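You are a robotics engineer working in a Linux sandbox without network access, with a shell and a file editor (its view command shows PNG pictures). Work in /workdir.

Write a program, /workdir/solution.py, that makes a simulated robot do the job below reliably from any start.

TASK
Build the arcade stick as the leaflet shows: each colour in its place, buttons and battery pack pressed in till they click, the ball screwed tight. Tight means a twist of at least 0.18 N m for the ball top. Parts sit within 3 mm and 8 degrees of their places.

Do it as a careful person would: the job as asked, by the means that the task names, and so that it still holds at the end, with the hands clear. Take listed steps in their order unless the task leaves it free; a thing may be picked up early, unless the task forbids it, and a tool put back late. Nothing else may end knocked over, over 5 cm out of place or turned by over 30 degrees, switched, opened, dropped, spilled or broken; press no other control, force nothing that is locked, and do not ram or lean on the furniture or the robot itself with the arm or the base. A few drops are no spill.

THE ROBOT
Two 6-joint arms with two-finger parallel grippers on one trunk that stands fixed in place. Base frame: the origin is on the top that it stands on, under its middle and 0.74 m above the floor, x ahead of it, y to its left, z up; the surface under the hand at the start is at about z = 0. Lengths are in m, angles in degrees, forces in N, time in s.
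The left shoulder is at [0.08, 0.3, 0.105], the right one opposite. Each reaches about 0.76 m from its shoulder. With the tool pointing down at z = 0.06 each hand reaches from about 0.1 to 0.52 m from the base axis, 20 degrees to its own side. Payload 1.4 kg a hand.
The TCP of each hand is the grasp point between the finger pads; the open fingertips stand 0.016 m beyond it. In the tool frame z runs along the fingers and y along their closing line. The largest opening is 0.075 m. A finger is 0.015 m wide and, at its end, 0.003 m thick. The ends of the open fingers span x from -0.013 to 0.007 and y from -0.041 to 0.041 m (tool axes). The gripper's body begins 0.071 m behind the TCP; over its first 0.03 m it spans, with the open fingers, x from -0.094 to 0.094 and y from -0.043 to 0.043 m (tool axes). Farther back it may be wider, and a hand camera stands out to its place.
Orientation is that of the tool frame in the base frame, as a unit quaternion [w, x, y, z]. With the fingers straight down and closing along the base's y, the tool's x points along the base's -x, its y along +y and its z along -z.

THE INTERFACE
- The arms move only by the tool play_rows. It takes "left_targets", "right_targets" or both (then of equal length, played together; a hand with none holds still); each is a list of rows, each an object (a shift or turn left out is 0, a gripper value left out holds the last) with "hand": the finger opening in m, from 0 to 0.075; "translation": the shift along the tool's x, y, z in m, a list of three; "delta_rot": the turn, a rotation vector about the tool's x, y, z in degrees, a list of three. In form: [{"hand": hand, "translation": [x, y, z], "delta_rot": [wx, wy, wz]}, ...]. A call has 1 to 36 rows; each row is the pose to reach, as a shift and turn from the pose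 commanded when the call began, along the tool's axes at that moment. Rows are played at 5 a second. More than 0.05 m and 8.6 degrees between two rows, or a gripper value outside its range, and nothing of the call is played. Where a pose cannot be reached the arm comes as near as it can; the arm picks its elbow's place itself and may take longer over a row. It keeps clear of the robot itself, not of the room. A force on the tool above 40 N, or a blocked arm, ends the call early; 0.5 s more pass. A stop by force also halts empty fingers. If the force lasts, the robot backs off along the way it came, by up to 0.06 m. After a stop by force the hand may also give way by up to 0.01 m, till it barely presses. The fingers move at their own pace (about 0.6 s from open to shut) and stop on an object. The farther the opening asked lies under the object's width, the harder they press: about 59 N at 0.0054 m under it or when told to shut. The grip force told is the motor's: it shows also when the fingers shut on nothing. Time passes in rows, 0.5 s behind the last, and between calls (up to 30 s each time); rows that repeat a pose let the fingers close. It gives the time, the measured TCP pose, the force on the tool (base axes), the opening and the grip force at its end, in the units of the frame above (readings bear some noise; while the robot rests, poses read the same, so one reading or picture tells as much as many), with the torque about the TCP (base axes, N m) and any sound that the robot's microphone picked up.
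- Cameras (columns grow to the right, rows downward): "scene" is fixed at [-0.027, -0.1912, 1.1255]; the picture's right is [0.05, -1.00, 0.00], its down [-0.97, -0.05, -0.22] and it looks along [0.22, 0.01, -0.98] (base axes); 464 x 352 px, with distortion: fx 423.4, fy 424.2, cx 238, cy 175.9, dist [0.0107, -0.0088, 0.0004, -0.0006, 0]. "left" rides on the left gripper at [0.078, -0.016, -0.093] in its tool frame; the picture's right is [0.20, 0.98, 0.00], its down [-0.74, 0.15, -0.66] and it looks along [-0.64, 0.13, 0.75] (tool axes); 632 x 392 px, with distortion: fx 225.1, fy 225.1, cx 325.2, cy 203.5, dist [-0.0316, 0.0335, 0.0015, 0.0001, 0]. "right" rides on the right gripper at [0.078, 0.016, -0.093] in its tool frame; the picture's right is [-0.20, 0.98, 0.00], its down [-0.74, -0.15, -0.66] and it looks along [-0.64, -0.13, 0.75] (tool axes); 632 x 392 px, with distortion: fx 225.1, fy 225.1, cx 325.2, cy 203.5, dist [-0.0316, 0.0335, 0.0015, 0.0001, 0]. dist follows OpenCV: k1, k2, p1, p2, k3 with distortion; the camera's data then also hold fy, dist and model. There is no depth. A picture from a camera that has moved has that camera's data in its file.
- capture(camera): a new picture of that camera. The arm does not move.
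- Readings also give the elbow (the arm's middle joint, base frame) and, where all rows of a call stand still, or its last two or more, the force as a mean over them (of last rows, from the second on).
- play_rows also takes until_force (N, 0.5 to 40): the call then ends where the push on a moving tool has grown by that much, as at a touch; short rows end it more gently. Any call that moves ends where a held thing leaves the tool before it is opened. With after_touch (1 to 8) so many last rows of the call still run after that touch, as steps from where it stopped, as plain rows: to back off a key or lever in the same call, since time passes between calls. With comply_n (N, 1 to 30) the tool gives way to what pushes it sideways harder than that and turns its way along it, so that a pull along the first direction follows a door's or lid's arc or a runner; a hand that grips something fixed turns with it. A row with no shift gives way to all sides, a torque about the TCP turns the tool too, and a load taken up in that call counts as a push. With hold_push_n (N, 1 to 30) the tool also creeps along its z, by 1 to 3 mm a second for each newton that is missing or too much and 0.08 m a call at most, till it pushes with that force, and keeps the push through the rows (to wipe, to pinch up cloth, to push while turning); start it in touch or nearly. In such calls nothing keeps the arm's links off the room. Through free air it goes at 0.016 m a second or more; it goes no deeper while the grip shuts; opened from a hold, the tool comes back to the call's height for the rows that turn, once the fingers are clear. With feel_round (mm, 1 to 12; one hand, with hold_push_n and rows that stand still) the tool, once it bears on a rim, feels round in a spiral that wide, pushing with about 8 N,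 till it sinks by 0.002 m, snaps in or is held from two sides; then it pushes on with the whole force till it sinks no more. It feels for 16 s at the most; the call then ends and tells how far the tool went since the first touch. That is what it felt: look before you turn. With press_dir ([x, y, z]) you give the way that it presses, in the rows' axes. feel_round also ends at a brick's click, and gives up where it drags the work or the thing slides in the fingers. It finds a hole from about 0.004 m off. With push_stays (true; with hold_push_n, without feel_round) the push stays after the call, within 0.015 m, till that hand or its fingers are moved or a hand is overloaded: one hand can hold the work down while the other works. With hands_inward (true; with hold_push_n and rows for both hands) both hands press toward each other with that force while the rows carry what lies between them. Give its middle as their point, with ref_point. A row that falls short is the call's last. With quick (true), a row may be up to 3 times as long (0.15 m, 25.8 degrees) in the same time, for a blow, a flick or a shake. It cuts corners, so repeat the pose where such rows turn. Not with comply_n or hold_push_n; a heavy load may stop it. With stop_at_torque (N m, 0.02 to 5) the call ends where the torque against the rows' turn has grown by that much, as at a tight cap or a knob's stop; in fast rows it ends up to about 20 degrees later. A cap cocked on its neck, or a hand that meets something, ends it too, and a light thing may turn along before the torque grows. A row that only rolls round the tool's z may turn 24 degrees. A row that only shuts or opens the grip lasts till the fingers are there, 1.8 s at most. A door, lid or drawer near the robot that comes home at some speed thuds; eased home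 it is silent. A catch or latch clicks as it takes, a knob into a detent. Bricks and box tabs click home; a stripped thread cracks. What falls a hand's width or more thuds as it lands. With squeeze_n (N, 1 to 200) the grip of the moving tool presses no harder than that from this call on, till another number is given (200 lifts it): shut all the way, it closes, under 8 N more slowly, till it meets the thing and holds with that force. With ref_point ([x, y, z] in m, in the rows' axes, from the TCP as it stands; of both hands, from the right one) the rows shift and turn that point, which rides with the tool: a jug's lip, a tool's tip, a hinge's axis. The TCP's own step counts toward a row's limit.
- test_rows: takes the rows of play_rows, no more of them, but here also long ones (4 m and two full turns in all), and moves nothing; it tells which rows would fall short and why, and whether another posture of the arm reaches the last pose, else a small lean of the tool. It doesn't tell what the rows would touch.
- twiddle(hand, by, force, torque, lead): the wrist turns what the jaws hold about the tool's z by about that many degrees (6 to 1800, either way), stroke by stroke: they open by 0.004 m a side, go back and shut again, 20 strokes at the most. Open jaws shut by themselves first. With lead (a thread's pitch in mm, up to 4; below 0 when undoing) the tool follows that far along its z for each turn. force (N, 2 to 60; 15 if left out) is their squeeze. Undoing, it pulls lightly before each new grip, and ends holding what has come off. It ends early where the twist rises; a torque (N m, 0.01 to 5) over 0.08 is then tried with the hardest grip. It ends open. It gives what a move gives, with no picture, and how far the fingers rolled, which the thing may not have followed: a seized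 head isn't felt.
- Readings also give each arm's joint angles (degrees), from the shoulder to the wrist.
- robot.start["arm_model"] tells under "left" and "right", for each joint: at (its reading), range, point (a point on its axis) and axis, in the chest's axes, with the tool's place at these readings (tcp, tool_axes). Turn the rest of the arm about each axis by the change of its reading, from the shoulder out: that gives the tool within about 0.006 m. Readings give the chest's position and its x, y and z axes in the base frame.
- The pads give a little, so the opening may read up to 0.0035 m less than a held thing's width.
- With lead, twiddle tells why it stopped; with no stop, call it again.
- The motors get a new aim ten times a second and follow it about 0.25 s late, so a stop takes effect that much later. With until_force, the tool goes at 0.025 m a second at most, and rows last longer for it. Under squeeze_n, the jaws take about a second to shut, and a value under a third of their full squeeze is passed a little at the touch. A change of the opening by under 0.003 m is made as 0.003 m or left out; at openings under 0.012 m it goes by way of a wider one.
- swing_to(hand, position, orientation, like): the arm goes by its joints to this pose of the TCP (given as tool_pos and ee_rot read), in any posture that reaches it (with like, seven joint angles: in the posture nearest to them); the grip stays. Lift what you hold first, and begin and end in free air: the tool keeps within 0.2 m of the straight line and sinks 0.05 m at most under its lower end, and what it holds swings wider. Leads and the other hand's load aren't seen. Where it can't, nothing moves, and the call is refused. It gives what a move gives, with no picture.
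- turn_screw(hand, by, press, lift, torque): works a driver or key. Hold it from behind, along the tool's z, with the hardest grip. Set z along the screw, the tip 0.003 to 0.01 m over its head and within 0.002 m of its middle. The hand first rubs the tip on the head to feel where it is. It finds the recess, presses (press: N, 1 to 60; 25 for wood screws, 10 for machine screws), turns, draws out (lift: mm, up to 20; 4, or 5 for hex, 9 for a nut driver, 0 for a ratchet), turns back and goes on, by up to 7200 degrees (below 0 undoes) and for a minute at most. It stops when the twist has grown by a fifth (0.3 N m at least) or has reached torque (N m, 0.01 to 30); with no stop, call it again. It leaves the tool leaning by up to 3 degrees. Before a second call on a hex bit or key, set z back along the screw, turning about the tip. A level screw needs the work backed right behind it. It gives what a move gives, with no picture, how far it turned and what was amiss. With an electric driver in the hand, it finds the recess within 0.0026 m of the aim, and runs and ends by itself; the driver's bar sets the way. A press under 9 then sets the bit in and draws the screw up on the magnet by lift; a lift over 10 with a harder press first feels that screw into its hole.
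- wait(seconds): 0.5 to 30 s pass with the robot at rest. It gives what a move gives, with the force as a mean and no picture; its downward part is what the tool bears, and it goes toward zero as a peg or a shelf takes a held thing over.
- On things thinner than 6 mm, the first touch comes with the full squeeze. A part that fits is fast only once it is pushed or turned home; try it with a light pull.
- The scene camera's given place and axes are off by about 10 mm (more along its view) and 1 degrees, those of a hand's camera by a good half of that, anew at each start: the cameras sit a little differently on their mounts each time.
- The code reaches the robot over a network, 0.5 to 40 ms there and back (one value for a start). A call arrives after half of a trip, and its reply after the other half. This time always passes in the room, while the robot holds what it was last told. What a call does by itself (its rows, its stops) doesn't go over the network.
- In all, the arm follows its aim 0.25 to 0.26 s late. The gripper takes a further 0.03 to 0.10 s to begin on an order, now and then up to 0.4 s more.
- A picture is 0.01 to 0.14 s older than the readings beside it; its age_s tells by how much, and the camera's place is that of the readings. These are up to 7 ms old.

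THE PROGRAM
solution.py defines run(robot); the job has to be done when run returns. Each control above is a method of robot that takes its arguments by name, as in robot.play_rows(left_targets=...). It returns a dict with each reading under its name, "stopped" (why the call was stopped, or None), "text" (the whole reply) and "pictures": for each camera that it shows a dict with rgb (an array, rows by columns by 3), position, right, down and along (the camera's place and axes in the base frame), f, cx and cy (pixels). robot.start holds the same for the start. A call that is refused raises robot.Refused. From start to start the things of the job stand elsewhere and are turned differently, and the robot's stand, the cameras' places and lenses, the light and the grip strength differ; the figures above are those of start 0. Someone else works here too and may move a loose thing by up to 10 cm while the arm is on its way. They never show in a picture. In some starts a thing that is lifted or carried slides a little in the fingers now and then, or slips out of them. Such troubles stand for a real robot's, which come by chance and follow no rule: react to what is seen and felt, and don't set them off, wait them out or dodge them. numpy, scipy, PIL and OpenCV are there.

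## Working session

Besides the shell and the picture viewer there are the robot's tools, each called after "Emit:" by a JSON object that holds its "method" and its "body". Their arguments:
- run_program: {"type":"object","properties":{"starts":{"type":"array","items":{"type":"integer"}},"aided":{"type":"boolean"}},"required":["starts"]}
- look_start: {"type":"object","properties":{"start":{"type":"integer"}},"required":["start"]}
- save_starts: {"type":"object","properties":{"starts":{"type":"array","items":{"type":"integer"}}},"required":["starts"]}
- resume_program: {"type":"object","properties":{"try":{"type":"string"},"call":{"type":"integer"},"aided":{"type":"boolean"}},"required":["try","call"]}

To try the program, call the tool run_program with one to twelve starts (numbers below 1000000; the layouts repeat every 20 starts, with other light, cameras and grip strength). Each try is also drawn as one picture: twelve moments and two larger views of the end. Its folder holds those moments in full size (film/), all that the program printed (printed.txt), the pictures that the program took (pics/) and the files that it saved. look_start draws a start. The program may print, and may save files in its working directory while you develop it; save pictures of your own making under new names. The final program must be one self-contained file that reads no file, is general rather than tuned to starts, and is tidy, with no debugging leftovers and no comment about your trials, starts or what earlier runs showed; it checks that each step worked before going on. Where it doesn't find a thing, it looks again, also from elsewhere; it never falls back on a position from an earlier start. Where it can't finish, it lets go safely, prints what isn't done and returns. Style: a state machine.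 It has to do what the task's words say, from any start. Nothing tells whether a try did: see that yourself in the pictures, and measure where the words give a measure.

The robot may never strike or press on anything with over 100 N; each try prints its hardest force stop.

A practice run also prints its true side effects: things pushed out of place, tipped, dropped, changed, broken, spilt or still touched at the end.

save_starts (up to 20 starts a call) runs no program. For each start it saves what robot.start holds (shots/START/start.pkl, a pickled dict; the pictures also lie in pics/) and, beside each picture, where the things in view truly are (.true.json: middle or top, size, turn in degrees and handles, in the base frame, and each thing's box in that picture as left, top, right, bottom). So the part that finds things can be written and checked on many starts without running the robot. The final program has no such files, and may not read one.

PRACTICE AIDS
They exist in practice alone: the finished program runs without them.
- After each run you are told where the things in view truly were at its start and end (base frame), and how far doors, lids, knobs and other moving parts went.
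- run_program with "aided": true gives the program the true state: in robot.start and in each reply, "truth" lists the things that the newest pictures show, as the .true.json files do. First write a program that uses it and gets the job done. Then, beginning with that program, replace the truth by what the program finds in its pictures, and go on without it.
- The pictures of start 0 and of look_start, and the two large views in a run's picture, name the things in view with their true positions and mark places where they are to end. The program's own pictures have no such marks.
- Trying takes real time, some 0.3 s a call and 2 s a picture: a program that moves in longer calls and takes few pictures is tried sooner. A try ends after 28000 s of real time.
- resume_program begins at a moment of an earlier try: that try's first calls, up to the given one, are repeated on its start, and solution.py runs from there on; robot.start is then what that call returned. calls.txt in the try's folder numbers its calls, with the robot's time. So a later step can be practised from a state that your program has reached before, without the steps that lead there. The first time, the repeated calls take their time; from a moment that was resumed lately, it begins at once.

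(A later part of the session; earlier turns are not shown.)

```bash
cd /workdir; cat src/s4.py src/s5.py
```

```text
# ---------------------------------------------------------------- the arms

PLAY = np.array([0.18, 0.6, 0.5, 0.48, 0.34, 0.3])   # how far friction makes each joint trail its aim
READY = np.array([0, -10, 108, 80, 90, 0.0])
FOLDED = np.array([0, -45, 108, 77, 90, 0.0])
TRAVEL_HEIGHT = 0.145 + FLANGE_TO_TCP[2, 3]          # of the flange: what the hand holds clears the shaft
WIDE_OPEN = 75 * MM


class Interrupted(Exception):
    """The robot ended a move early."""


class Arm:
    """One arm. Its joint readings plus the calibrated offsets give the true pose of the tool."""

    def __init__(self, robot, name):
        self.robot, self.name, self.side = robot, name, SIDES[name]
        self.mount = self.sighted_mount = camera_mount(self.side)
        self.base, self.offsets = np.eye(4), np.zeros(6)
        self.wood = self.lens = None
        self.read(robot.start)
        self.aim, self.heading = self.q, np.zeros(6)

    def read(self, reply):
        pose = shift(*reply[self.name + "_tool_pos"])
        pose[:3, :3] = Rotation.from_quat(np.roll(reply[self.name + "_ee_rot"], -1)).as_matrix()
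        self.q, self.opening = inverse(self.side, pose), reply[self.name + "_opening"]
        self.push, self.twist = reply[self.name + "_ft_force"][2], reply[self.name + "_wrist_torque"][2]
        return reply

    def tool_at(self, q):
        return self.base @ forward(self.side, q + self.offsets)

    def joints_for(self, tool):
        return inverse(self.side, inv(self.base) @ tool) - self.offsets

    def calibrate(self, sightings):
        """Fits the arm's errors to pairs of joint readings and true camera poses; returns the worst miss."""
        def misses(x):
            skew = from_step(np.r_[0, 0, 0, x[9:]]) @ self.sighted_mount
            return np.array([to_step(inv(camera) @ shift(*x[:3]) @ forward(self.side, q + x[3:9]) @ skew) for q, camera in sightings])

        usual = np.array([0.025, 0.025, 0.008, 1.5, 1, 1, 3, 2, 3, 0.5, 0.5, 0.3])
        x = usual * least_squares(lambda z: np.r_[(misses(z * usual) / ([MM] * 3 + [0.25] * 3)).ravel(), z], np.zeros(12), loss="soft_l1", f_scale=2).x
        worst = np.linalg.norm(misses(x)[:, :3], axis=1).max()
        self.base, self.offsets, self.mount = shift(*x[:3]), x[3:9], from_step(np.r_[0, 0, 0, x[9:]]) @ self.sighted_mount
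        return worst

    @property
    def tool(self):
        return self.tool_at(self.q)

    def rows(self, path, **extra):
        back = inv(forward(self.side, self.aim))
        steps = [to_step(back @ forward(self.side, q)) for q in path]
        for before, step in zip(steps, steps[1:]):
            if np.linalg.norm(step[3:] - before[3:]) > 180:
                step[3:] *= 1 - 360 / np.linalg.norm(step[3:])
        return {self.name + "_targets": [dict(translation=step[:3].tolist(), delta_rot=step[3:].tolist(), **extra) for step in steps]}

    def anchor(self):
        """Sets the aim to where the arm is, after a call that has moved the aim by itself."""
        pose = forward(self.side, self.q)
        self.aim, self.heading = self.q, np.zeros(6)
        try:
            self.read(self.robot.swing_to(hand=self.name, position=pose[:3, 3].tolist(), like=np.insert(self.q, 2, 0).tolist(),
                                          orientation=np.roll(Rotation.from_matrix(pose[:3, :3]).as_quat(), 1).tolist()))
        except self.robot.Refused:
            pass

    def play(self, aims, hand=None, **options):
        """Plays joint aims and returns the text of the replies."""
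        spaced = []
        for before, aim in zip([self.aim] + aims, aims):
            step = to_step(inv(forward(self.side, before)) @ forward(self.side, aim))
            count = 1 + int(max(np.linalg.norm(step[:3]) / 0.042, np.linalg.norm(step[3:]) / 7.5))
            spaced += list(np.linspace(before, aim, count + 1)[1:])
        text = ""
        for chunk in np.array_split(np.array(spaced), 1 + (len(spaced) - 1) // 36):
            rows = self.rows(chunk) if hand is None else self.rows(chunk, hand=float(hand))
            reply = self.read(self.robot.play_rows(**rows, **options))
            self.aim, text = chunk[-1], text + reply["text"]
            if reply["stopped"] or "short by" in reply["text"]:
                self.anchor()
                raise Interrupted(reply["stopped"] or "a row fell short")
        return text

    def follow(self, path, hand=None, **options):
        """Goes through joint readings, each joint's aim leading by what friction holds it back."""
        slack = PLAY * np.where(self.heading == 0, 1, 2.5)
        lead, last, aims = np.clip(self.aim - self.q, -slack, slack), self.q, []
        for q in path:
            moving = np.abs(q - last) > np.where((q - last) * self.heading > 0, 0.03, 0.09)
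            way = np.where(moving, np.sign(q - last), self.heading)
            lead = np.where(moving & ((way != self.heading) | (lead * way < 0.4 * PLAY)), way * PLAY, lead)
            last, self.heading = np.where(moving, q, last), way
            aims.append(np.clip(last + lead, JOINT_LOW, JOINT_HIGH))
        return self.play(aims + aims[-1:], hand, **options)

    def line(self, tool, pace=0.012):
        """Joint readings along the straight way to a pose."""
        start = self.tool
        step = to_step(inv(start) @ tool)
        count = 1 + int(max(np.linalg.norm(step[:3]) / pace, np.linalg.norm(step[3:]) / 4))
        return [self.joints_for(start @ from_step(step * (i + 1) / count)) for i in range(count)]

    def glide(self, tool, hand=None, pace=0.012, **options):
        return self.follow(self.line(tool, pace), hand, **options)

    def settle(self, tool, within=0.8 * MM, tries=7):
        """Goes to a pose in free air and corrects what friction leaves."""
        for _ in range(tries):
            error = self.tool[:3, 3] - tool[:3, 3]
            if np.hypot(*error[:2]) < within and abs(error[2]) < 1.3 * within and np.linalg.norm(to_step(inv(tool) @ self.tool)[3:]) < 1.2:
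                return
            self.glide(tool)

    def touch(self, tool, beyond=8 * MM):
        """Lowers the hand to a pose and aims past it, so that it rests lightly on what it meets."""
        text = self.glide(shift(z=-beyond) @ tool, pace=0.005)
        self.heading = np.zeros(6)
        return text

    def feel(self, tool, height):
        """Lowers the hand till it rests on something, expected with the fingertips at a height; returns their height."""
        for _ in range(3):
            self.touch(with_tips_at(tool, height))
            if tip_height(self.tool) > height - 4 * MM:
                break
            height = tip_height(self.tool)
        return tip_height(self.tool)

    def bear_down(self, step):
        """Lowers the aim of a hand that rests on something."""
        self.heading = np.zeros(6)
        return self.play([self.joints_for(shift(z=-step * share) @ self.tool_at(self.aim)) for share in (0.33, 0.67, 1, 1)])

    def stir(self, radius):
        """Takes the aim of a hand that rests on something round a widening spiral and back to its middle."""
        middle = self.tool_at(self.aim)
        spiral = [turn("z", angle) @ shift(radius * min(1, angle / 360)) for angle in range(30, 750, 30)]
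        return self.play([self.joints_for(shift(*point[:3, 3]) @ middle) for point in spiral] + [self.aim] * 2)

    def relax(self):
        """Takes the push off the hand without moving it."""
        self.heading = np.zeros(6)
        self.play([self.q] * 2)

    def rise(self, height):
        """Lifts the hand straight up, leaning it where the wrist's range ends."""
        start = self.tool
        poses = [shift(z=z) @ start for z in np.linspace(0, height, 2 + int(height / 0.012))[1:]]
        return self.follow([self.eased(pose) for pose in poses])

    def eased(self, tool):
        return eased_joints(self.side, stance_of(self.side, inv(self.base) @ tool)) - self.offsets

    def grip(self, opening, **options):
        self.play([self.aim] * 2, opening, **options)

    def way_to(self, q, via=None):
        """Joint readings for a trip: up, across round the arm's own foot and the mast, and down."""
        first, last = (stance_of(self.side, forward(self.side, end + self.offsets)) for end in (self.q, q))
        tops = [np.r_[end[:2], max(end[2], TRAVEL_HEIGHT - self.base[2, 3]), end[3:]] for end in (first, last)]
        if via is not None:
            tops[1:1] = [np.r_[via, top[2:]] for top in tops]
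        stops, path = [first] + tops + [last], []
        for a, b in zip(stops, stops[1:]):
            length = max(np.linalg.norm(b[:3] - a[:3]) / 0.026, np.abs(b[3:] - a[3:]).max() / 5)
            for share in (1 - np.cos(np.linspace(0, np.pi, 3 + int(length))[1:])) / 2 if length > 0.05 else ():
                stance = a + share * (b - a)
                for centre, berth in ((foot(self.side)[:2, 3], 0.2), (np.zeros(2), 0.17)):
                    ends = [min(berth, np.linalg.norm(end[:2] - centre)) for end in (a, b)]
                    away = stance[:2] - centre
                    stance[:2] = centre + away * max(1, (ends[0] + share * (ends[1] - ends[0])) / np.linalg.norm(away))
                path.append(eased_joints(self.side, stance) - self.offsets)
        return path + [q]

    def allows(self, q):
        """Whether joint readings are in range, keep the elbow from swinging out sideways and the arm off the mast."""
        _, elbow, _, flange, _ = links(self.side, q)
        start = foot(self.side)[:2, 3]
        way = flange[:2, 3] - start
        mast = np.linalg.norm(start + way * np.clip(-(start @ way) / (way @ way), 0, 1))
        return joint_room(q) > 0 and mast > 0.075 and (q[0] < 0 or self.side * (start[1] - elbow[1, 3]) < 0.06)

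    def passes(self, path):
        """Whether the robot finds a path in reach and clear of itself."""
        if not all(self.allows(q) for q in path):
            return False
        path = path[::-1][::1 + len(path) // 30][::-1]
        try:
            return "fall short" not in self.robot.test_rows(**self.rows(path))["text"]
        except self.robot.Refused:
            return False

    def body(self):
        """Convex pieces round the links and the gripper."""
        frames = self.base @ np.array(links(self.side, self.q + self.offsets))
        cube = np.array(list(itertools.product((-0.045, 0.045), repeat=3)))
        joints = [foot(self.side) @ shift(z=-0.06)] + list(frames[:-1])
        pieces = [np.vstack([carry(a, cube), carry(b, cube)]) for a, b in zip(joints, joints[1:])]
        return pieces + [carry(frames[-1], piece) for piece in fingers(self.opening) + [PALM, CAMERA]]

    def fold(self, q):
        self.follow(list(np.linspace(self.q, q, 9)[1:]))

    def underside(self, q, opening):
        """Points on the lower faces of the hand and of the wrist's motor at joint readings."""
        _, _, wrist, _, tool = links(self.side, q + self.offsets)
        return np.vstack([carry(self.base @ tool, hand_points(round(opening, 3))), carry(self.base @ wrist, WRIST_MOTOR)])

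    def find_camera(self):
        """Finds where the camera sits on the hand from the look of the fingers; returns whether they were made out."""
        views = []
        for opening in (75, 55, 35, 15):
            self.grip(opening * MM)
            views.append((self.look(), self.opening))
        fit = fit_mount(self.side, views)
        self.mount = self.sighted_mount = inv(fit.pose)
        self.lens = views[-1][0]
        hand = self.lens.covered([carry(fit.pose, piece) for piece in fingers(self.opening) + [PALM]])
        self.lens.hidden = cv2.dilate(np.pad(hand[1:-1, 1:-1], 1, constant_values=1), disc(20))
        return fit.share > 0.7

    def look(self):
        view = View(self.robot.capture(camera=self.name)["pictures"][self.name], self.wood)
        view.pose = self.tool @ self.mount
        view.hidden = view.covered([carry(inv(self.mount), piece) for piece in fingers(self.opening) + [PALM]], 2)
        return view


# ---------------------------------------------------------------- the room

class Room:
    """A map of the table: for each cell, a height above which it has been seen to be free."""
    CELL, CORNER, SHAPE, TALL = 0.005, np.array([-0.2, -0.95]), (190, 380), 0.4

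    def __init__(self):
        self.cells = np.moveaxis(np.indices(self.SHAPE), 0, 2) * self.CELL + self.CORNER
        self.heights = np.full(self.SHAPE, self.TALL, np.float32)

    def level(self, height):
        return np.dstack([self.cells, np.full(self.SHAPE, height)]).astype(np.float32)

    def carve(self, view, free, farthest, lowest=0.0):
        """Lowers the map to the rays of the pixels that are marked as free."""
        free = cv2.erode(free.astype(np.uint8), disc(1))
        for height in np.arange(lowest, 0.17, 0.02):
            points = carry(inv(view.pose).astype(np.float32), self.level(height))
            near = (points[..., 2] > 0.03) & (np.linalg.norm(points, axis=2) < farthest) & (self.heights > height)
            self.heights[near] = np.where(sample(free, view.pixels(points[near]), 0), height, self.heights[near])

    def tops(self):
        """The heights, with what stands free far ahead taken to lean back, as the leaflet does."""
        tall = cv2.morphologyEx((self.heights > 0.17).astype(np.uint8), cv2.MORPH_CLOSE, disc(2))
        table = self.heights == 0
        between = np.maximum.accumulate(table, 1) & np.maximum.accumulate(table[:, ::-1], 1)[:, ::-1]
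        leaning = (tall > 0) & between & (self.cells[..., 0] > 0.3)
        slope = np.minimum(0.02 + 2 * self.CELL * np.cumsum(leaning, 0), 0.28)
        return np.where(leaning, slope, self.heights).astype(np.float32)

    def stamp(self, heights, corners, height):
        """Sets the cells under a convex thing to its height."""
        hull = cv2.convexHull(((corners[:, :2] - self.CORNER) / self.CELL)[:, ::-1].astype(np.float32))
        cv2.fillConvexPoly(heights, np.round(hull * 16).astype(np.int32), float(height), shift=4)

    def at(self, heights, points):
        return sample(heights, ((points[..., :2] - self.CORNER) / self.CELL)[..., ::-1], self.TALL)


def find_case(view, room):
    """Rough pose of the case in the scene camera's view: a dark panel with wood round it."""
    dark = (view.rgb[..., 1] < 0.75) & (view.rgb[..., 2] > 1.3 * view.rgb[..., 1])
    evidence = np.where(view.colours["wood"], -1, np.where(dark, 1, -0.5)) * (view.hidden == 0)
    plan = sample(evidence.astype(np.float32), view.project(room.level(PANEL_HEIGHT)), 0)
    offsets = (np.moveaxis(np.indices((81, 81)), 0, 2) - 40) * room.CELL
    best = (-np.inf, None)
    for yaw in range(-180, 0, 3):
        beyond = (np.abs(offsets @ turn("z", yaw)[:2, :2]) - PANEL[:, :2].max(0)).max(2)
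        score = cv2.filter2D(plan, -1, (beyond < 0).astype(np.float32) - ((beyond >= 0) & (beyond < 0.025)))
        score[(room.cells[..., 0] < 0.12) | (room.cells[..., 0] > 0.5)] = -np.inf
        cell = np.unravel_index(score.argmax(), score.shape)
        if score[cell] > best[0]:
            best = score[cell], shift(*room.cells[cell], PANEL_HEIGHT) @ turn("z", yaw)
    return best[1]


class Clearance:
    """Tells how badly points of an arm crowd what stands on the table."""
    RINGS = ((-9, 3000), (-5, 1500), (-2, 1000), (1, 1000), (2, 200), (4, 30), (7, 4))   # cells of margin and their weight

    def __init__(self, room, heights):
        self.room, self.heights = room, heights
        self.maps = [((cv2.dilate if cells > 0 else cv2.erode)(heights, disc(abs(cells))), weight) for cells, weight in self.RINGS]

    def free(self, points, radius):
        """Whether the table is bare within a radius of each point."""
        return self.room.at(cv2.dilate(self.heights, disc(round(radius / Room.CELL))), points) < 0.002

    def cost(self, points):
        """A cost for each set of points; above 1 they come within a centimetre of something."""
        points = np.asarray(points)
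        total = np.zeros(len(points))
        for heights, weight in self.maps:
            tops = self.room.at(heights, points)
            depths = np.where(tops > 0.002, np.clip(tops + 0.004 - points[..., 2], 0, 0.012), 0)
            total += weight * (depths.max(1) + 0.1 * depths.sum(1))
        return total
```

```bash
cd /workdir; cat src/s6.py src/s7.py
```

```text
class Bench:
    """The arms and what is known of the table."""

    def __init__(self, robot):
        self.robot = robot
        self.arms = [Arm(robot, name) for name in SIDES]
        self.parts = [Part(*step) for step in LEAFLET]
        self.room = Room()
        self.case = None
        self.things = []      # sightings of loose parts
        self.spots = self.room.level(0.015)[::4, ::4].reshape(-1, 3).astype(float)
        self.interest = np.zeros(len(self.spots))
        self.busy = None      # the arm that isn't parked

    def overview(self, picture=None):
        """Finds the case and the bare table in a picture of the scene camera; returns how far the case has moved."""
        view = View(picture or self.robot.capture(camera="scene")["pictures"]["scene"])
        view.hidden = view.covered([carry(inv(view.pose), piece) for arm in self.arms for piece in arm.body()], 2)
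        self.room.carve(view, view.table(), 2)
        rough = find_case(view, self.room)
        fit = fit_outline([(view, case_model(self.parts))], inv(view.pose) @ rough, [0.02, 0.02, 1e-4, 0.01, 0.01, 4], (8, 5, 3, 2))
        before, self.case = self.case, level(view.pose @ fit.pose, PANEL_HEIGHT)
        print("overview", mm(self.case[:2, 3]), round(yaw_of(self.case), 1), fit.hits, round(fit.share, 2))  #D
        return np.inf if before is None else np.abs(carry(before, PANEL) - carry(self.case, PANEL)).max()

    def clearance(self, but=None, shaft=True):
        heights = self.room.tops()
        self.room.stamp(heights, carry(self.case, CASE_BODY), PANEL_HEIGHT)
        standing = [(thing.kind, thing.pose) for thing in self.things if thing is not but]
        standing += [(part.kind, self.case @ part.home) for part in self.parts if part.placed and (shaft or part.kind in HOLES)]
        for kind, pose in standing:
            self.room.stamp(heights, carry(pose, np.vstack(kind.pieces)), pose[2, 3] + kind.height)
        if shaft:
            self.room.stamp(heights, carry(self.case, SHAFT_BODY), PANEL_HEIGHT + SHAFT_LENGTH)
        return Clearance(self.room, heights)

    def park(self):
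        if self.busy:
            self.travel(self.busy, READY)
            self.busy.fold(FOLDED)
            self.busy = None

    def travel(self, arm, q, hand=None):
        """Takes an arm to joint readings by the clearest of a few ways, the other arm parked."""
        if self.busy is not arm:
            self.park()
            arm.fold(READY)
            self.busy = arm
        clearance, opening = self.clearance(), max(arm.opening, hand or 0)
        azimuths = arm.side * np.array([arm.q[0], q[0], (arm.q[0] + q[0]) / 2, 0])
        vias = [None] + [(foot(arm.side) @ turn("z", azimuth) @ shift(0.26))[:2, 3] for azimuth in azimuths]
        ways = [arm.way_to(q, via=via) for via in vias]
        costs = [clearance.cost([arm.underside(step, opening) for step in way]).max() + 0.1 * len(way) for way in ways]
        for index in np.argsort(costs):
            if arm.passes(ways[index]):
                return arm.follow(ways[index], hand)
        raise Interrupted("no clear way")

    def vantages(self, arm):
        """Joint readings from which a hand's camera can look over the table."""
        stances = [np.r_[(foot(arm.side) @ turn("z", azimuth) @ shift(out))[:2, 3], TRAVEL_HEIGHT, 180, 0, roll]
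                   for azimuth in range(-90, 76, 15) for out in (0.2, 0.28, 0.36, 0.42) for roll in range(-105, 106, 35)]
        joints = [eased_joints(arm.side, stance) - arm.offsets for stance in stances]
        joints = np.array([q for q in joints if arm.allows(q) and arm.tool_at(q)[0, 3] > 0.08])
        return joints[self.clearance().cost([arm.underside(q, arm.opening) for q in joints]) < 0.1]

    def in_sight(self, arm, q, points):
        """How well the hand's camera would see each point from joint readings, from 0 to 1."""
        camera = arm.tool_at(q) @ arm.mount
        local = carry(inv(camera), points)
        seen = sample(arm.lens.hidden, arm.lens.pixels(local), 1) == 0
        return (seen & ~self.behind_case(camera, points)) * np.clip((0.42 - np.linalg.norm(local, axis=1)) / 0.15, 0, 1)

    def on_case(self, points, margin=0.0):
        return (np.abs(carry(inv(self.case), points)[:, :2]) < PANEL[:, :2].max(0) + margin).all(1)

    def behind_case(self, camera, points, margin=0.0):
        share = (PANEL_HEIGHT - points[:, 2:]) / (camera[2, 3] - points[:, 2:])
        return (share[:, 0] > 0.01) & self.on_case(points + share * (camera[:3, 3] - points), margin)

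    def landmarks(self):
        """Points on the panel's rim and at its holes."""
        return carry(self.case, np.vstack([loop(PANEL, 0.02, DARK)[:, 0]] + [[np.r_[part.home[:2, 3], 0]] * 3 for part in self.parts]))

    def visit(self, arm, vantages, gains):
        """Looks from the best of some vantages that the arm can get to."""
        for index in np.argsort(gains)[::-1][:6]:
            try:
                self.travel(arm, vantages[index], 15 * MM)
                return arm.look()
            except Interrupted:
                continue
        return None

    def calibrate(self, arm):
        """Learns an arm's errors from views of the case; returns the views, or none if they disagree."""
        views, sightings = [], []
        while len(views) < 8 and len(sightings) < 4:
            vantages, landmarks = self.vantages(arm), self.landmarks()
            novelty = [np.prod([min(1, 0.2 + np.abs(q - used) @ [1, 1, 0, 0, 0, 0.6] / 70) for used, _ in views]) for q in vantages]
            view = self.visit(arm, vantages, np.array([self.in_sight(arm, q, landmarks).sum() for q in vantages]) * novelty)
            if view is None:
                break
            views.append((arm.q, view))
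            fit = fit_case(view, self.parts, self.case, wide=True)
            if fit.hits > 130 and fit.share > 0.75:
                sightings.append((arm.q, self.case @ inv(fit.pose)))
                worst = arm.calibrate(sightings)
        if len(sightings) < 2 or worst > 5 * MM:
            return []
        arm.wood = np.median([view.wood for _, view in views], axis=0)
        for q, view in views:
            view.pose = arm.tool_at(q) @ arm.mount
        return views

    def take_in(self, arm, q, view):
        """Brings the list of loose parts and the map up to date with a hand's view."""
        camera = inv(view.pose)
        self.things = [thing for thing in self.things if not is_gone(view, thing)]
        wanted = {(part.kind, part.colour) for part in self.parts if not part.placed}
        case = view.covered([carry(camera @ self.case, CASE_BODY)], 2) > 0
        for seen in detect(view, wanted, case):
            same = [thing for thing in self.things if apart(thing.pose, seen.pose) < 0.02]
            if seen.score > 0.45 and all(seen.worth > thing.worth for thing in same):
                self.things = [thing for thing in self.things if thing not in same] + [seen]
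        known = view.covered([carry(camera @ thing.pose, piece) for thing in self.things for piece in thing.kind.pieces], 7)
        self.room.carve(view, view.table() | ((known > 0) & (view.hidden == 0)), 0.5)
        self.interest *= 1 - 0.7 * self.in_sight(arm, q, self.spots)

    def wonder(self, near=None):
        """Marks where loose parts may lie: round a place, or anywhere within reach."""
        reach = np.min([np.linalg.norm(self.spots[:, :2] - foot(side)[:2, 3], axis=1) for side in SIDES.values()], axis=0)
        possible = (reach > 0.05) & (reach < 0.55) & (self.spots[:, 0] > 0) & ~self.on_case(self.spots)
        centre, spread = (self.case, 0.45) if near is None else (near, 0.12)
        distance = np.linalg.norm(self.spots[:, :2] - centre[:2, 3], axis=1)
        self.interest = possible * (0.03 + 1 / (1 + (distance / spread) ** 6))

    def explore(self, arms):
        """Takes the view that shows most of what is of interest; returns whether there was one."""
        offers = []
        for arm in arms:
            vantages = self.vantages(arm)
            gains = np.array([self.in_sight(arm, q, self.spots) @ self.interest for q in vantages])
            offers.append((gains.max(initial=0) * (1.5 if arm is self.busy else 1), arm, vantages, gains))
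        _, arm, vantages, gains = max(offers, key=lambda offer: offer[0])
        view = self.visit(arm, vantages, gains)
        if view is not None:
            self.take_in(arm, arm.q, view)
        return view is not None

    def find(self, part):
        """The best sighting of a part, or None."""
        return max((thing for thing in self.things if thing.kind is part.kind and thing.colour == part.colour),
                   key=lambda thing: thing.worth, default=None)

    def locate(self, view, thing, place, span):
        """Pose of a loose part near a place in a hand's view, or None."""
        if self.behind_case(view.pose, place[None, :3, 3], thing.kind.radius)[0]:
            view.hidden |= view.covered([carry(inv(view.pose) @ self.case, CASE_BODY)], 3)
        return locate(view, thing.kind, thing.colour, place, span)

    def sight_case(self, view):
        """Corrects the pose of the case by a hand's view; returns whether it was made out."""
        for wide in (False, True):
            fit = fit_case(view, self.parts, self.case, wide)
            print("   case", mm(to_step(inv(self.case) @ view.pose @ fit.pose)), fit.hits, round(fit.share, 2), mm(fit.doubt)[:3])  #D
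            if fit.hits > 70 and fit.share > 0.7:
                self.case = view.pose @ fit.pose
                return True
        return False


# ---------------------------------------------------------------- planning

TILTS = (0, 10, -10, 20, -20, 30, -30)
HOVER = 0.055        # of the fingertips above the table, for a look at a part
BERTH = 14 * MM      # by which the fingers open wider than a part to take it
RELEASE = 8 * MM     # and to let it go
CROWDED = 120        # a cost at which the hand would meet something


@dataclass
class Stance:
    """A way to hold a part that stands at a place; the lower the cost, the better."""
    cost: float
    arm: Arm
    place: np.ndarray
    poses: list          # of the tool, highest first
    checked: bool = None


@dataclass
class Plan:
    arm: Arm
    grasp: np.ndarray
    source: np.ndarray
    target: np.ndarray   # in the case's frame, or on the table for a part that has to be taken up anew
    relay: bool = False


class Planner:
    """Chooses the arm and the way of holding a part."""

    def __init__(self, bench):
        self.bench = bench

    def stances(self, arm, places, grasp, heights, opening, clearance, worth=None):
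        """The stances, best first, with the fingertips going between two heights."""
        found = []
        for place in places:
            poses = [with_tips_at(place @ grasp, height) for height in heights]
            joints = [arm.joints_for(pose) for pose in poses]
            room = min(joint_room(q) for q in joints)
            if room > 2 and all(arm.allows(q) for q in joints):
                cost = clearance.cost([arm.underside(q, opening) for q in joints]).max() + max(0, 8 - room) + abs(joints[-1][5]) / 100
                cost += 5 * max(0, 0.17 - apart(forward(arm.side, joints[-1]), foot(arm.side))) * abs(abs(joints[-1][5]) - 35)
                found.append(Stance(cost + (worth(arm, joints[-1], place) if worth else 0), arm, place, poses))
        return sorted(found, key=lambda stance: stance.cost)

    def on_table(self, arm, kind, places, tilt, clearance):
        def blocked(arm, q, place):
            return 4 * self.bench.behind_case(arm.tool_at(q) @ arm.mount, place[None, :3, 3] + [0, 0, kind.waist / 2], 0.01)[0]

        return self.stances(arm, places, kind.grasp(tilt), (HOVER, 0), kind.width + BERTH, clearance, blocked)

    def on_panel(self, arm, part, tilt, clearance):
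        kind, case, landmarks = part.kind, self.bench.case, self.bench.landmarks()

        def blind(arm, q, place):
            return 12 * max(0, 0.5 - self.bench.in_sight(arm, q, landmarks).mean())

        heights = (case @ part.entry)[2, 3] + kind.tips + 0.012, max((case @ part.home)[2, 3] + kind.tips, PANEL_HEIGHT + 0.005)
        places = kind.turned(level(case @ part.home, 0))
        return self.stances(arm, places, kind.grasp(tilt), heights, kind.width + RELEASE, clearance, blind)

    def first_in_reach(self, stances):
        """The best of the stances that the robot finds clear of itself, with some room round it."""
        for stance in stances[:10]:
            if stance.checked is None:
                arm, lowest = stance.arm, stance.poses[-1]
                inward = (foot(arm.side) - forward(arm.side, arm.joints_for(lowest)))[:3, 3] * [1, 1, 0]
                poses = stance.poses + [shift(*0.006 * inward / np.linalg.norm(inward) - [0, 0, 0.01]) @ lowest]
                joints = [arm.joints_for(pose) for pose in poses]
                wide = READY + [joints[0][0], 0, 0, 0, 0, joints[0][5]]
                stance.checked = stance.cost < CROWDED and arm.passes([READY, wide] + joints)
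            if stance.checked:
                return stance
        return None

    def plan(self, part, thing):
        """The cheapest way to get a part home, or nearer to it; None if there is none."""
        bench, kind = self.bench, part.kind
        table, panel = bench.clearance(but=thing), bench.clearance(shaft=kind in HOLES)
        offers, takes = [], []
        for tilt in TILTS:
            for arm in bench.arms:
                picks = self.on_table(arm, kind, kind.turned(level(thing.pose, 0)), tilt, table)
                fits = self.on_panel(arm, part, tilt, panel) if picks and (kind is not BALL or tilt == 0) else []
                extra = abs(tilt) * (0.6 if kind is COVER else 0.3) + (arm is not bench.busy)
                if picks:
                    takes.append((picks[0].cost + extra, tilt, picks))
                if fits:
                    offers.append((picks[0].cost + fits[0].cost + extra, tilt, picks, fits))
            if tilt == 0 and any(cost < 6 and self.usable(picks, fits) for cost, _, picks, fits in offers):
                break
        best_take = min((take[0] for take in takes), default=0)
        for cost, tilt, picks, fits in sorted(offers, key=lambda offer: offer[0]):
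            if picks[0].cost < best_take + 25 and self.usable(picks, fits):
                pick, fit = self.first_in_reach(picks), self.first_in_reach(fits)
                print("  plan", pick.arm.name, "tilt", tilt, "costs %.1f %.1f" % (pick.cost, fit.cost), "yaws %.0f %.0f" % (yaw_of(pick.place), yaw_of(fit.place)))  #D
                target = part.home @ turn("z", yaw_of(fit.place) - yaw_of(bench.case))
                return Plan(pick.arm, kind.grasp(tilt), pick.place, target)
        for _, tilt, picks in sorted(takes, key=lambda take: take[0]):
            pick = self.first_in_reach(picks)
            spot = pick and self.relay_spot(pick.arm, part, tilt, table, panel)
            if spot:
                print("  relay", pick.arm.name, "tilt", tilt, "costs %.1f %.1f" % (pick.cost, spot.cost), spot.place[:2, 3])  #D
                return Plan(pick.arm, kind.grasp(tilt), pick.place, spot.place, relay=True)
        return None

    def usable(self, *choices):
        return all(self.first_in_reach(stances) for stances in choices)

    def relay_spot(self, giver, part, tilt, table, panel):
        """A stance for setting a part down on free table, from where an arm can take it home."""
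        bench, kind = self.bench, part.kind
        spots = bench.spots[table.free(bench.spots, kind.radius + 0.02) & (bench.spots[:, 0] > 0.08)]
        offers = []
        for taker in bench.arms:
            fits = [(lean, self.on_panel(taker, part, lean, panel)) for lean in (TILTS[:3] if kind is not BALL else (0,))]
            lean = next((lean for lean, stances in fits if stances), None)
            if lean is None:
                continue
            reaches = [np.linalg.norm(spots[:, :2] - foot(arm.side)[:2, 3], axis=1) for arm in (giver, taker)]
            awkward = np.maximum(np.abs(reaches[0] - 0.3 - 0.002 * max(tilt, 0)), np.abs(reaches[1] - 0.3))
            for spot in spots[np.argsort(awkward)[:36:2]]:
                places = [shift(*spot[:2]) @ turn("z", yaw) for yaw in range(0, 360, 20)]
                for drop in self.on_table(giver, kind, places, tilt, table)[:3 if kind is PACK else 1]:
                    picks = self.on_table(taker, kind, kind.turned(drop.place) if kind is PACK else places, lean, table)
                    if picks:
                        offers.append((drop.cost + picks[0].cost + abs(lean), drop, picks))
        return next((drop for _, drop, picks in sorted(offers, key=lambda offer: offer[0])[:10] if self.usable([drop], picks)), None)
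```

```bash
cd /workdir; cat src/s8.py src/dev.py src/x4.py
```

```text
# ---------------------------------------------------------------- the job

class Job:
    """The state machine: each state is a method that returns the next one, or None at the end."""
    MOST_FAILURES = 7

    def __init__(self, robot):
        self.robot, self.bench = robot, Bench(robot)
        self.planner = Planner(self.bench)
        self.part = self.thing = self.plan = None
        self.place = None       # of the part on the table, or where it was last known to be
        self.held = None        # its pose in the tool frame while a hand has it
        self.gripped = 0.0      # the opening of that hand

    def run(self):
        state = self.prepare
        while state:
            print(state.__name__.upper(), self.part.name if state.__name__ == "think" else "", self.robot.n)  #D
            try:
                state = state()
            except (Interrupted, self.robot.Refused) as trouble:
                state = self.failed(self.recover, trouble)

    @property
    def arm(self):
        return self.plan.arm

    def failed(self, then, why):
        """Counts a setback against the present part and names the state to go on with."""
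        print("!! FAILED", why)  #D
        if self.part is None:
            return None
        self.part.failures += 1
        return then if self.part.failures <= self.MOST_FAILURES else self.give_up

    def prepare(self):
        bench = self.bench
        bench.overview(self.robot.start["pictures"]["scene"])
        for arm in bench.arms:
            arm.follow(arm.way_to(READY))
            arm.fold(FOLDED)
            arm.find_camera()
        bench.overview()
        bench.wonder()
        return self.calibrate

    def calibrate(self):
        """Ties each arm to the case, which must not have moved meanwhile."""
        bench = self.bench
        for arm in bench.arms:
            for _ in range(3):
                views = bench.calibrate(arm)
                bench.park()
                case = bench.case
                if bench.overview() < 6 * MM and views:
                    bench.case = case
                    break
            print("cal", arm.name, len(views), mm(arm.base[:3, 3]), arm.offsets)  #D
            for q, view in views:
                bench.take_in(arm, q, view)
        return self.survey

    def survey(self):
        bench = self.bench
        for _ in range(4):
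            if all(bench.find(part) for part in bench.parts) or not bench.explore(bench.arms):
                break
        return self.choose

    def choose(self):
        """Takes the next step of the leaflet; what goes on the shaft needs what lies under it."""
        for part in self.bench.parts:
            if not part.done and part.failures <= self.MOST_FAILURES:
                self.part, self.place = part, None
                return self.think
            if not part.done and part.kind not in HOLES:
                break
        return self.finish

    def think(self):
        self.thing = self.bench.find(self.part)
        if self.thing is None:
            return self.search
        self.place = self.thing.pose
        self.plan = self.planner.plan(self.part, self.thing)
        if self.plan is None:
            self.bench.wonder(self.place)
            self.bench.explore(self.bench.arms)
            return self.failed(self.think, "no way to take it")
        return self.approach

    def search(self):
        """Looks round where the part last was, then everywhere."""
        for near, views in ((self.place, 4), (None, 10)):
            self.bench.wonder(near)
            for _ in range(views):
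                self.bench.explore(self.bench.arms)
                if self.bench.find(self.part):
                    return self.think
        self.part.failures += 3
        return self.failed(self.search, "not found")

    def forget(self):
        self.bench.things = [thing for thing in self.bench.things if thing is not self.thing]

    def approach(self):
        """Hovers over the part and makes sure that it is there."""
        bench, arm, plan, kind = self.bench, self.arm, self.plan, self.part.kind
        bench.travel(arm, arm.joints_for(with_tips_at(plan.source @ plan.grasp, HOVER)), kind.width + BERTH)
        view = arm.look()
        bench.take_in(arm, arm.q, view)
        here = [thing for thing in bench.things if apart(thing.pose, plan.source) < 0.02]
        if not here or here[0].kind is not kind or here[0].colour != self.part.colour:
            return self.failed(self.think, "not where it was")
        self.thing = here[0]
        place = bench.locate(view, self.thing, plan.source, 14 * MM)
        if place is None:
            self.forget()
            return self.failed(self.think, "not made out")
        self.place = self.thing.pose = place
        return self.straddle

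    def straddle(self):
        """Lowers the open fingers round the part till they touch the table, which tells its height."""
        bench, arm, grasp, kind = self.bench, self.arm, self.plan.grasp, self.part.kind
        arm.glide(with_tips_at(self.place @ grasp, kind.height + 5 * MM))
        place = bench.locate(arm.look(), self.thing, self.place, 6 * MM)
        if place is None:
            return self.failed(self.retreat, "gone from under the hand")
        arm.settle(with_tips_at(place @ grasp, kind.height + 5 * MM), 1.8 * MM)
        table = arm.feel(place @ grasp, 0.0)
        print("   table %.1f push %.1f" % (table / MM, arm.push))  #D
        if table > 7 * MM:
            return self.failed(self.retreat, "the fingers met something")
        self.place = level(place, table)
        return self.take

    def take(self):
        bench, arm, grasp, kind = self.bench, self.arm, self.plan.grasp, self.part.kind
        arm.settle(self.place @ grasp, 1.2 * MM)
        place = bench.locate(arm.look(), self.thing, self.place, 4 * MM)
        if place is None:
            return self.failed(self.retreat, "gone from between the fingers")
        arm.settle(place @ grasp, 2.5 * MM)
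        held = inv(arm.tool) @ place
        arm.grip(0)
        print("   take", mm(to_step(grasp @ held)), "opening %.1f" % (arm.opening / MM))  #D
        if not -4 * MM < arm.opening - kind.width < 1.5 * MM:
            arm.grip(kind.width + BERTH)
            return self.failed(self.retreat, "not the width of the part")
        miss = to_step(grasp @ held)
        self.held, self.gripped = inv(grasp) @ from_step(miss * [1, 0, 1, 0, 1, 0]), arm.opening
        self.forget()
        arm.rise(HOVER - kind.tips)
        if not self.has_hold():
            return self.lost
        return self.set_down if self.plan.relay else self.bring

    def has_hold(self):
        return abs(self.arm.opening - self.gripped) < 2 * MM

    def retreat(self):
        self.arm.rise(max(HOVER - tip_height(self.arm.tool), 0.01))
        return self.think

    def lost(self):
        self.held, self.place = None, self.arm.tool
        return None

    def set_down(self):
        """Stands the part on the table, to be taken up anew."""
        bench, arm, kind, spot = self.bench, self.arm, self.part.kind, self.plan.target
        bench.travel(arm, arm.joints_for(with_tips_at(spot @ inv(self.held), HOVER)))
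        if not self.has_hold():
            return self.lost
        arm.feel(spot @ inv(self.held), kind.tips)
        arm.relax()
        arm.grip(kind.width + BERTH)
        self.place, self.held = level(arm.tool @ self.held, 0), None
        bench.things.append(Sighting(kind, self.part.colour, self.place, 0.5, 0.3))
        return self.failed(self.retreat, "set down")

    def over_home(self, height):
        """Pose of the tool with the part's underside at a height above its hole or the shaft."""
        part = self.part
        return self.bench.case @ shift(z=(part.entry - part.home)[2, 3] + height) @ self.plan.target @ inv(self.held)

    def look_at_case(self):
        arm, kind = self.arm, self.part.kind
        view = arm.look()
        if self.held is not None:
            fit = fit_outline([(view, part_model(kind, self.part.colour))], inv(arm.mount) @ self.held, [0.002, 0.0007, 0.0005, 0.3, 1, 0.5], (5, 3, 2))  #D
            print("   held", mm(to_step(inv(self.held) @ arm.mount @ fit.pose)), fit.hits, round(fit.share, 2))  #D
            view.hidden |= view.covered([carry(inv(arm.mount) @ self.held, piece) for piece in kind.pieces], 4)
        return self.bench.sight_case(view)

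    def bring(self):
        """Takes the part over its place, high enough to clear the shaft, and finds the case from there."""
        bench, arm = self.bench, self.arm
        clear = PANEL_HEIGHT + SHAFT_LENGTH + 0.012 - (bench.case @ self.part.entry)[2, 3]
        bench.travel(arm, arm.eased(self.over_home(clear)))
        if not self.has_hold():
            return self.lost
        before = bench.case
        if not self.look_at_case():
            bench.park()
            bench.overview()
            return self.failed(self.bring, "the case has moved")
        return self.align if apart(before, bench.case) < 0.01 else self.failed(self.bring, "the case has shifted")

    def align(self):
        arm = self.arm
        arm.glide(self.over_home(6 * MM))
        if not self.look_at_case():
            return self.failed(self.bring, "the case is not made out")
        arm.settle(self.over_home(4 * MM))
        print("   align", mm(to_step(inv(self.over_home(4 * MM)) @ arm.tool)), self.robot.n)  #D
        return self.insert if self.has_hold() else self.lost

    def insert(self):
        """Lowers the part into its hole or over the shaft; where it catches, feels round for the way in."""
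        arm, part = self.arm, self.part
        home = self.bench.case @ self.plan.target @ inv(self.held)
        panel = (self.bench.case @ part.home)[2, 3] + part.kind.sunk
        floor = max(tip_height(home), panel)
        depth = floor - tip_height(self.over_home(0))
        for goal in ([-6 * MM] if depth < -0.02 else []) + [depth]:
            arm.touch(self.over_home(goal), 7 * MM if goal == depth else 0)
            for radius in (3 * MM, 6 * MM, None):
                gap = tip_height(arm.tool) - tip_height(self.over_home(goal))
                print("   insert gap %.1f push %.1f" % (gap / MM, arm.push), mm(to_step(inv(home) @ arm.tool)))  #D
                if gap < (4.5 if part.kind is BALL else 3.5) * MM:
                    break
                if radius is None:
                    arm.relax()
                    arm.glide(self.over_home(8 * MM))
                    return self.failed(self.align, "it does not go in")
                arm.stir(radius)
        part.placed = True
        return self.screw if part.kind is BALL else self.let_go

    def let_go(self):
        arm, part = self.arm, self.part
        arm.relax()
        arm.grip(part.kind.width + RELEASE)
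        self.held = None
        top = (self.bench.case @ part.home)[2, 3] + part.kind.height if part.kind in HOLES else PANEL_HEIGHT + SHAFT_LENGTH
        arm.rise(max(top + 0.012 - tip_height(arm.tool), 0.01))
        if part.kind in HOLES:
            return self.press
        part.done = True
        arm.look()  #D
        return self.choose

    def press(self):
        """Presses on the part's top with the shut fingertips till it clicks."""
        arm, part = self.arm, self.part
        self.look_at_case()
        top = self.bench.case @ self.plan.target @ shift(z=part.kind.height)
        tool = top @ np.block([[self.plan.grasp[:3, :3], np.zeros((3, 1))], [0, 0, 0, 1]])
        tool = with_tips_at(tool @ shift(z=-TIP), top[2, 3])
        arm.grip(0)
        arm.settle(shift(z=8 * MM) @ tool, 1.5 * MM)
        heard = arm.touch(tool, 6 * MM)
        for _ in range(8):
            gap = tip_height(arm.tool) - top[2, 3]
            print("   press gap %.1f push %.1f" % (gap / MM, arm.push), mm(to_step(inv(tool) @ arm.tool)))  #D
            if "snap" in heard or arm.push > 27 or gap < -5 * MM:
                break
            heard += arm.bear_down(7 * MM)
        arm.relax()
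        arm.rise(0.015)
        part.done = "snap" in heard
        return self.choose if part.done else self.failed(self.give_up, "no click")

    def screw(self):
        return self.let_go

    def recover(self):
        return None

    def give_up(self):
        self.part.failures = self.MOST_FAILURES + 1
        return self.choose

    def finish(self):
        self.bench.park()
        missing = [part.name for part in self.bench.parts if not part.done]
        print("Not done: " + ", ".join(missing) if missing else "The arcade stick is built.")


def run(robot):
    Job(robot).run()

def mm(x): return np.asarray(x)*([1e3,1e3,1e3,1,1,1] if len(x)==6 else 1e3)
# ================= development harness
import pickle, sys, time, traceback
np.set_printoptions(suppress=True, linewidth=220, precision=2)
LOG=[]
class Proxy:
    def __init__(s,r): s._r=r; s.start=r.start; s.Refused=r.Refused; s.truth=r.start.get('truth'); s.last=r.start; s.n=0; s.npic=0; s.alltruth={}; s.note_truth(r.start)
    def note_truth(s,r):
        for t in r.get('truth') or []: s.alltruth.setdefault(t['name'],[]); s.alltruth[t['name']]=[x for x in s.alltruth[t['name']] if t['name']=='small black button' and np.hypot(x['centre'][0]-t['centre'][0],x['centre'][1]-t['centre'][1])>.01]+[t]
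    def __getattr__(s,k):
        f=getattr(s._r,k)
        def call(**kw):
            r=f(**kw); s.n+=1
            e={a:b for a,b in r.items() if a!='pictures'}
            if r.get('pictures'):
                e['pictures']={c:{a:b for a,b in p.items() if a!='rgb'} for c,p in r['pictures'].items()}
                if k=='capture': s.npic+=1; s.note_truth(r); s.truth=r.get('truth')
            if 'time_s' in r and 'left_opening' in r: s.last=r
            extra=[l for l in r.get('text','').split('\n') if not l.startswith(('left_','right_','chest','time_s')) and 'joints allow' not in l and 'every row is in reach' not in l]
            if extra and k not in('capture','test_rows'): print('   [%d %s]'%(s.n,k),' / '.join(extra)[:420])
            LOG.append(dict(call=k,kw={a:b for a,b in kw.items() if not a.endswith('_targets')},r=e,n=s.n)); return r
        return call
_look=Arm.look
def look(self):
    v=_look(self); v.index=self.robot.npic
    LOG.append(dict(call='look',h=self.name,q=self.q.copy(),aim=self.aim.copy(),opening=self.opening,pose=v.pose.copy(),mount=self.mount.copy(),wood=v.wood,index=v.index,truth=self.robot.truth,who=sys._getframe(1).f_code.co_name,n=self.robot.n)); return v
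Arm.look=look
_follow=Arm.follow
def follow(self,path,hand=None,**kw):
    q0,a0=self.q.copy(),self.aim.copy()
    try: return _follow(self,path,hand,**kw)
    finally: LOG.append(dict(call='follow',h=self.name,q0=q0,a0=a0,goal=path[-1],q=self.q.copy(),aim=self.aim.copy(),rows=len(path),who=sys._getframe(2).f_code.co_name,n=self.robot.n))
Arm.follow=follow
def mm_(x): return np.asarray(x)*([1e3,1e3,1e3,1,1,1] if len(x)==6 else 1e3)
_run=globals().get('experiment') or run
def run(robot):
    so=sys.stdout; sys.stdout=open('out.txt','w',buffering=1); t=time.time(); p=Proxy(robot); LOG.append(dict(call='start',truth=p.truth))
    try: _run(p)
    except Exception: traceback.print_exc(file=sys.stdout)
    finally:
        print('END calls',p.n,'pics',p.npic,'real',round(time.time()-t),'sim',p.last['time_s']); sys.stdout.close(); sys.stdout=so; pickle.dump(LOG,open('log.pkl','wb'))
        print(''.join(open('out.txt').readlines()[-2:])[-300:])
def tr(robot,*names): return [(t['name'][:5],t['centre'],t['yaw'],t['tilt']) for t in robot.last.get('truth') or [] if t['name'] in names]
def screw(self):
    a=self.arm; R=self.robot; axis=self.bench.case@self.part.home; a.look()
    at=lambda yaw,z: with_tips_at(level(axis,0)@turn('z',0)@turn('z',yaw-yaw_of(axis))@inv(self.held),z)
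    yaw=yaw_of(a.tool@self.held); total=0
    for stroke in range(8):
        while joint_room(a.joints_for(at(yaw-15,tip_height(a.tool))))>3:
            z=tip_height(a.tool); a.follow([a.joints_for(at(yaw-d,z-.005)) for d in (4,8,12,15)]); yaw-=15; total+=15
            print('   turn',total,'lag %.1f'%wrap(yaw_of(a.tool@self.held)-yaw),'z %.1f'%(1e3*tip_height(a.tool)),'T',a.twist,'F',R.last[a.name+'_ft_force'],tr(R,'ball top','arcade stick case'))
            if abs(a.twist)>.45: a.relax(); return self.let_go
        a.relax(); a.grip(.045); z=tip_height(a.tool); path=[]
        while joint_room(a.joints_for(at(yaw+6,z)))>6: yaw+=6; path.append(a.joints_for(at(yaw,z)))
        if not path: break
        a.follow(path); a.settle(at(yaw,z)); a.look(); a.grip(0); print('   regrip',a.opening,tr(R,'ball top'))
    return self.let_go
Job.screw=screw
```

```bash
cd /workdir; ls runs | tail -8; for s in 10 0 1 13; do echo "=== $s"; grep -E "FAILED|plan|relay|Trace|^\s+\[|THINK" runs/012_start$s/out.txt | cut -c1-330 | tail -32; done
```

```text
010_start0
011_start10
011_start3
011_start6
012_start0
012_start1
012_start10
012_start13
=== 10
THINK red button 70
  plan right tilt 0 costs 1.2 0.0 yaws -90 54
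   [103 play_rows] heard: snap
THINK yellow button 105
  plan right tilt 0 costs 1.0 1.9 yaws -20 94
   [139 play_rows] heard: snap
THINK green button 141
  plan right tilt 0 costs 0.0 1.8 yaws -0 104
   [175 play_rows] heard: snap
THINK blue button 177
  plan right tilt -30 costs 0.3 0.6 yaws 50 64
!! FAILED no clear way
=== 0
THINK white button 312
  plan right tilt 0 costs 0.6 19.6 yaws 20 -89
!! FAILED gone from between the fingers
THINK white button 327
  plan right tilt 0 costs 0.6 19.6 yaws 10 -89
!! FAILED not where it was
THINK white button 332
THINK white button 335
  plan right tilt 0 costs 0.6 19.6 yaws 10 -89
!! FAILED gone from between the fingers
THINK white button 348
  plan right tilt 0 costs 0.6 19.6 yaws 10 -89
!! FAILED not the width of the part
THINK white button 364
  plan right tilt 0 costs 0.6 19.6 yaws 10 -89
!! FAILED gone from between the fingers
THINK white button 376
  plan right tilt 0 costs 0.8 19.6 yaws -10 -89
!! FAILED gone from between the fingers
THINK white button 390
  plan right tilt 0 costs 0.6 19.6 yaws 10 -89
!! FAILED gone from between the fingers
THINK white button 403
  plan right tilt 0 costs 0.6 19.6 yaws 10 -89
!! FAILED gone from between the fingers
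THINK purple button 415
  plan right tilt 0 costs 0.5 1.3 yaws 90 11
   [452 play_rows] heard: snap
THINK pink button 454
  plan right tilt 0 costs 0.3 11.7 yaws -110 -139
   [475 play_rows] heard: thud / stopped in row 6 (right hand): the held thing left the tool; the commanded pose is now the measured one
!! FAILED stopped in row 6 (right hand): the held thing left the tool; the commanded pose is now the measured one
=== 1
THINK red button 73
!! FAILED not found
!! FAILED not found
THINK yellow button 161
  plan right tilt 0 costs 0.5 0.0 yaws 100 10
   [196 play_rows] heard: snap
THINK green button 198
  plan right tilt 0 costs 0.6 2.2 yaws 10 100
   [230 play_rows] heard: snap
THINK blue button 232
  plan right tilt 0 costs 0.5 2.7 yaws 120 -90
!! FAILED no clear way
=== 13
THINK red button 58
  plan right tilt 0 costs 4.4 0.0 yaws -0 43
   [89 play_rows] heard: snap
THINK yellow button 91
  plan right tilt 0 costs 8.1 2.3 yaws -20 93
!! FAILED no clear way
```

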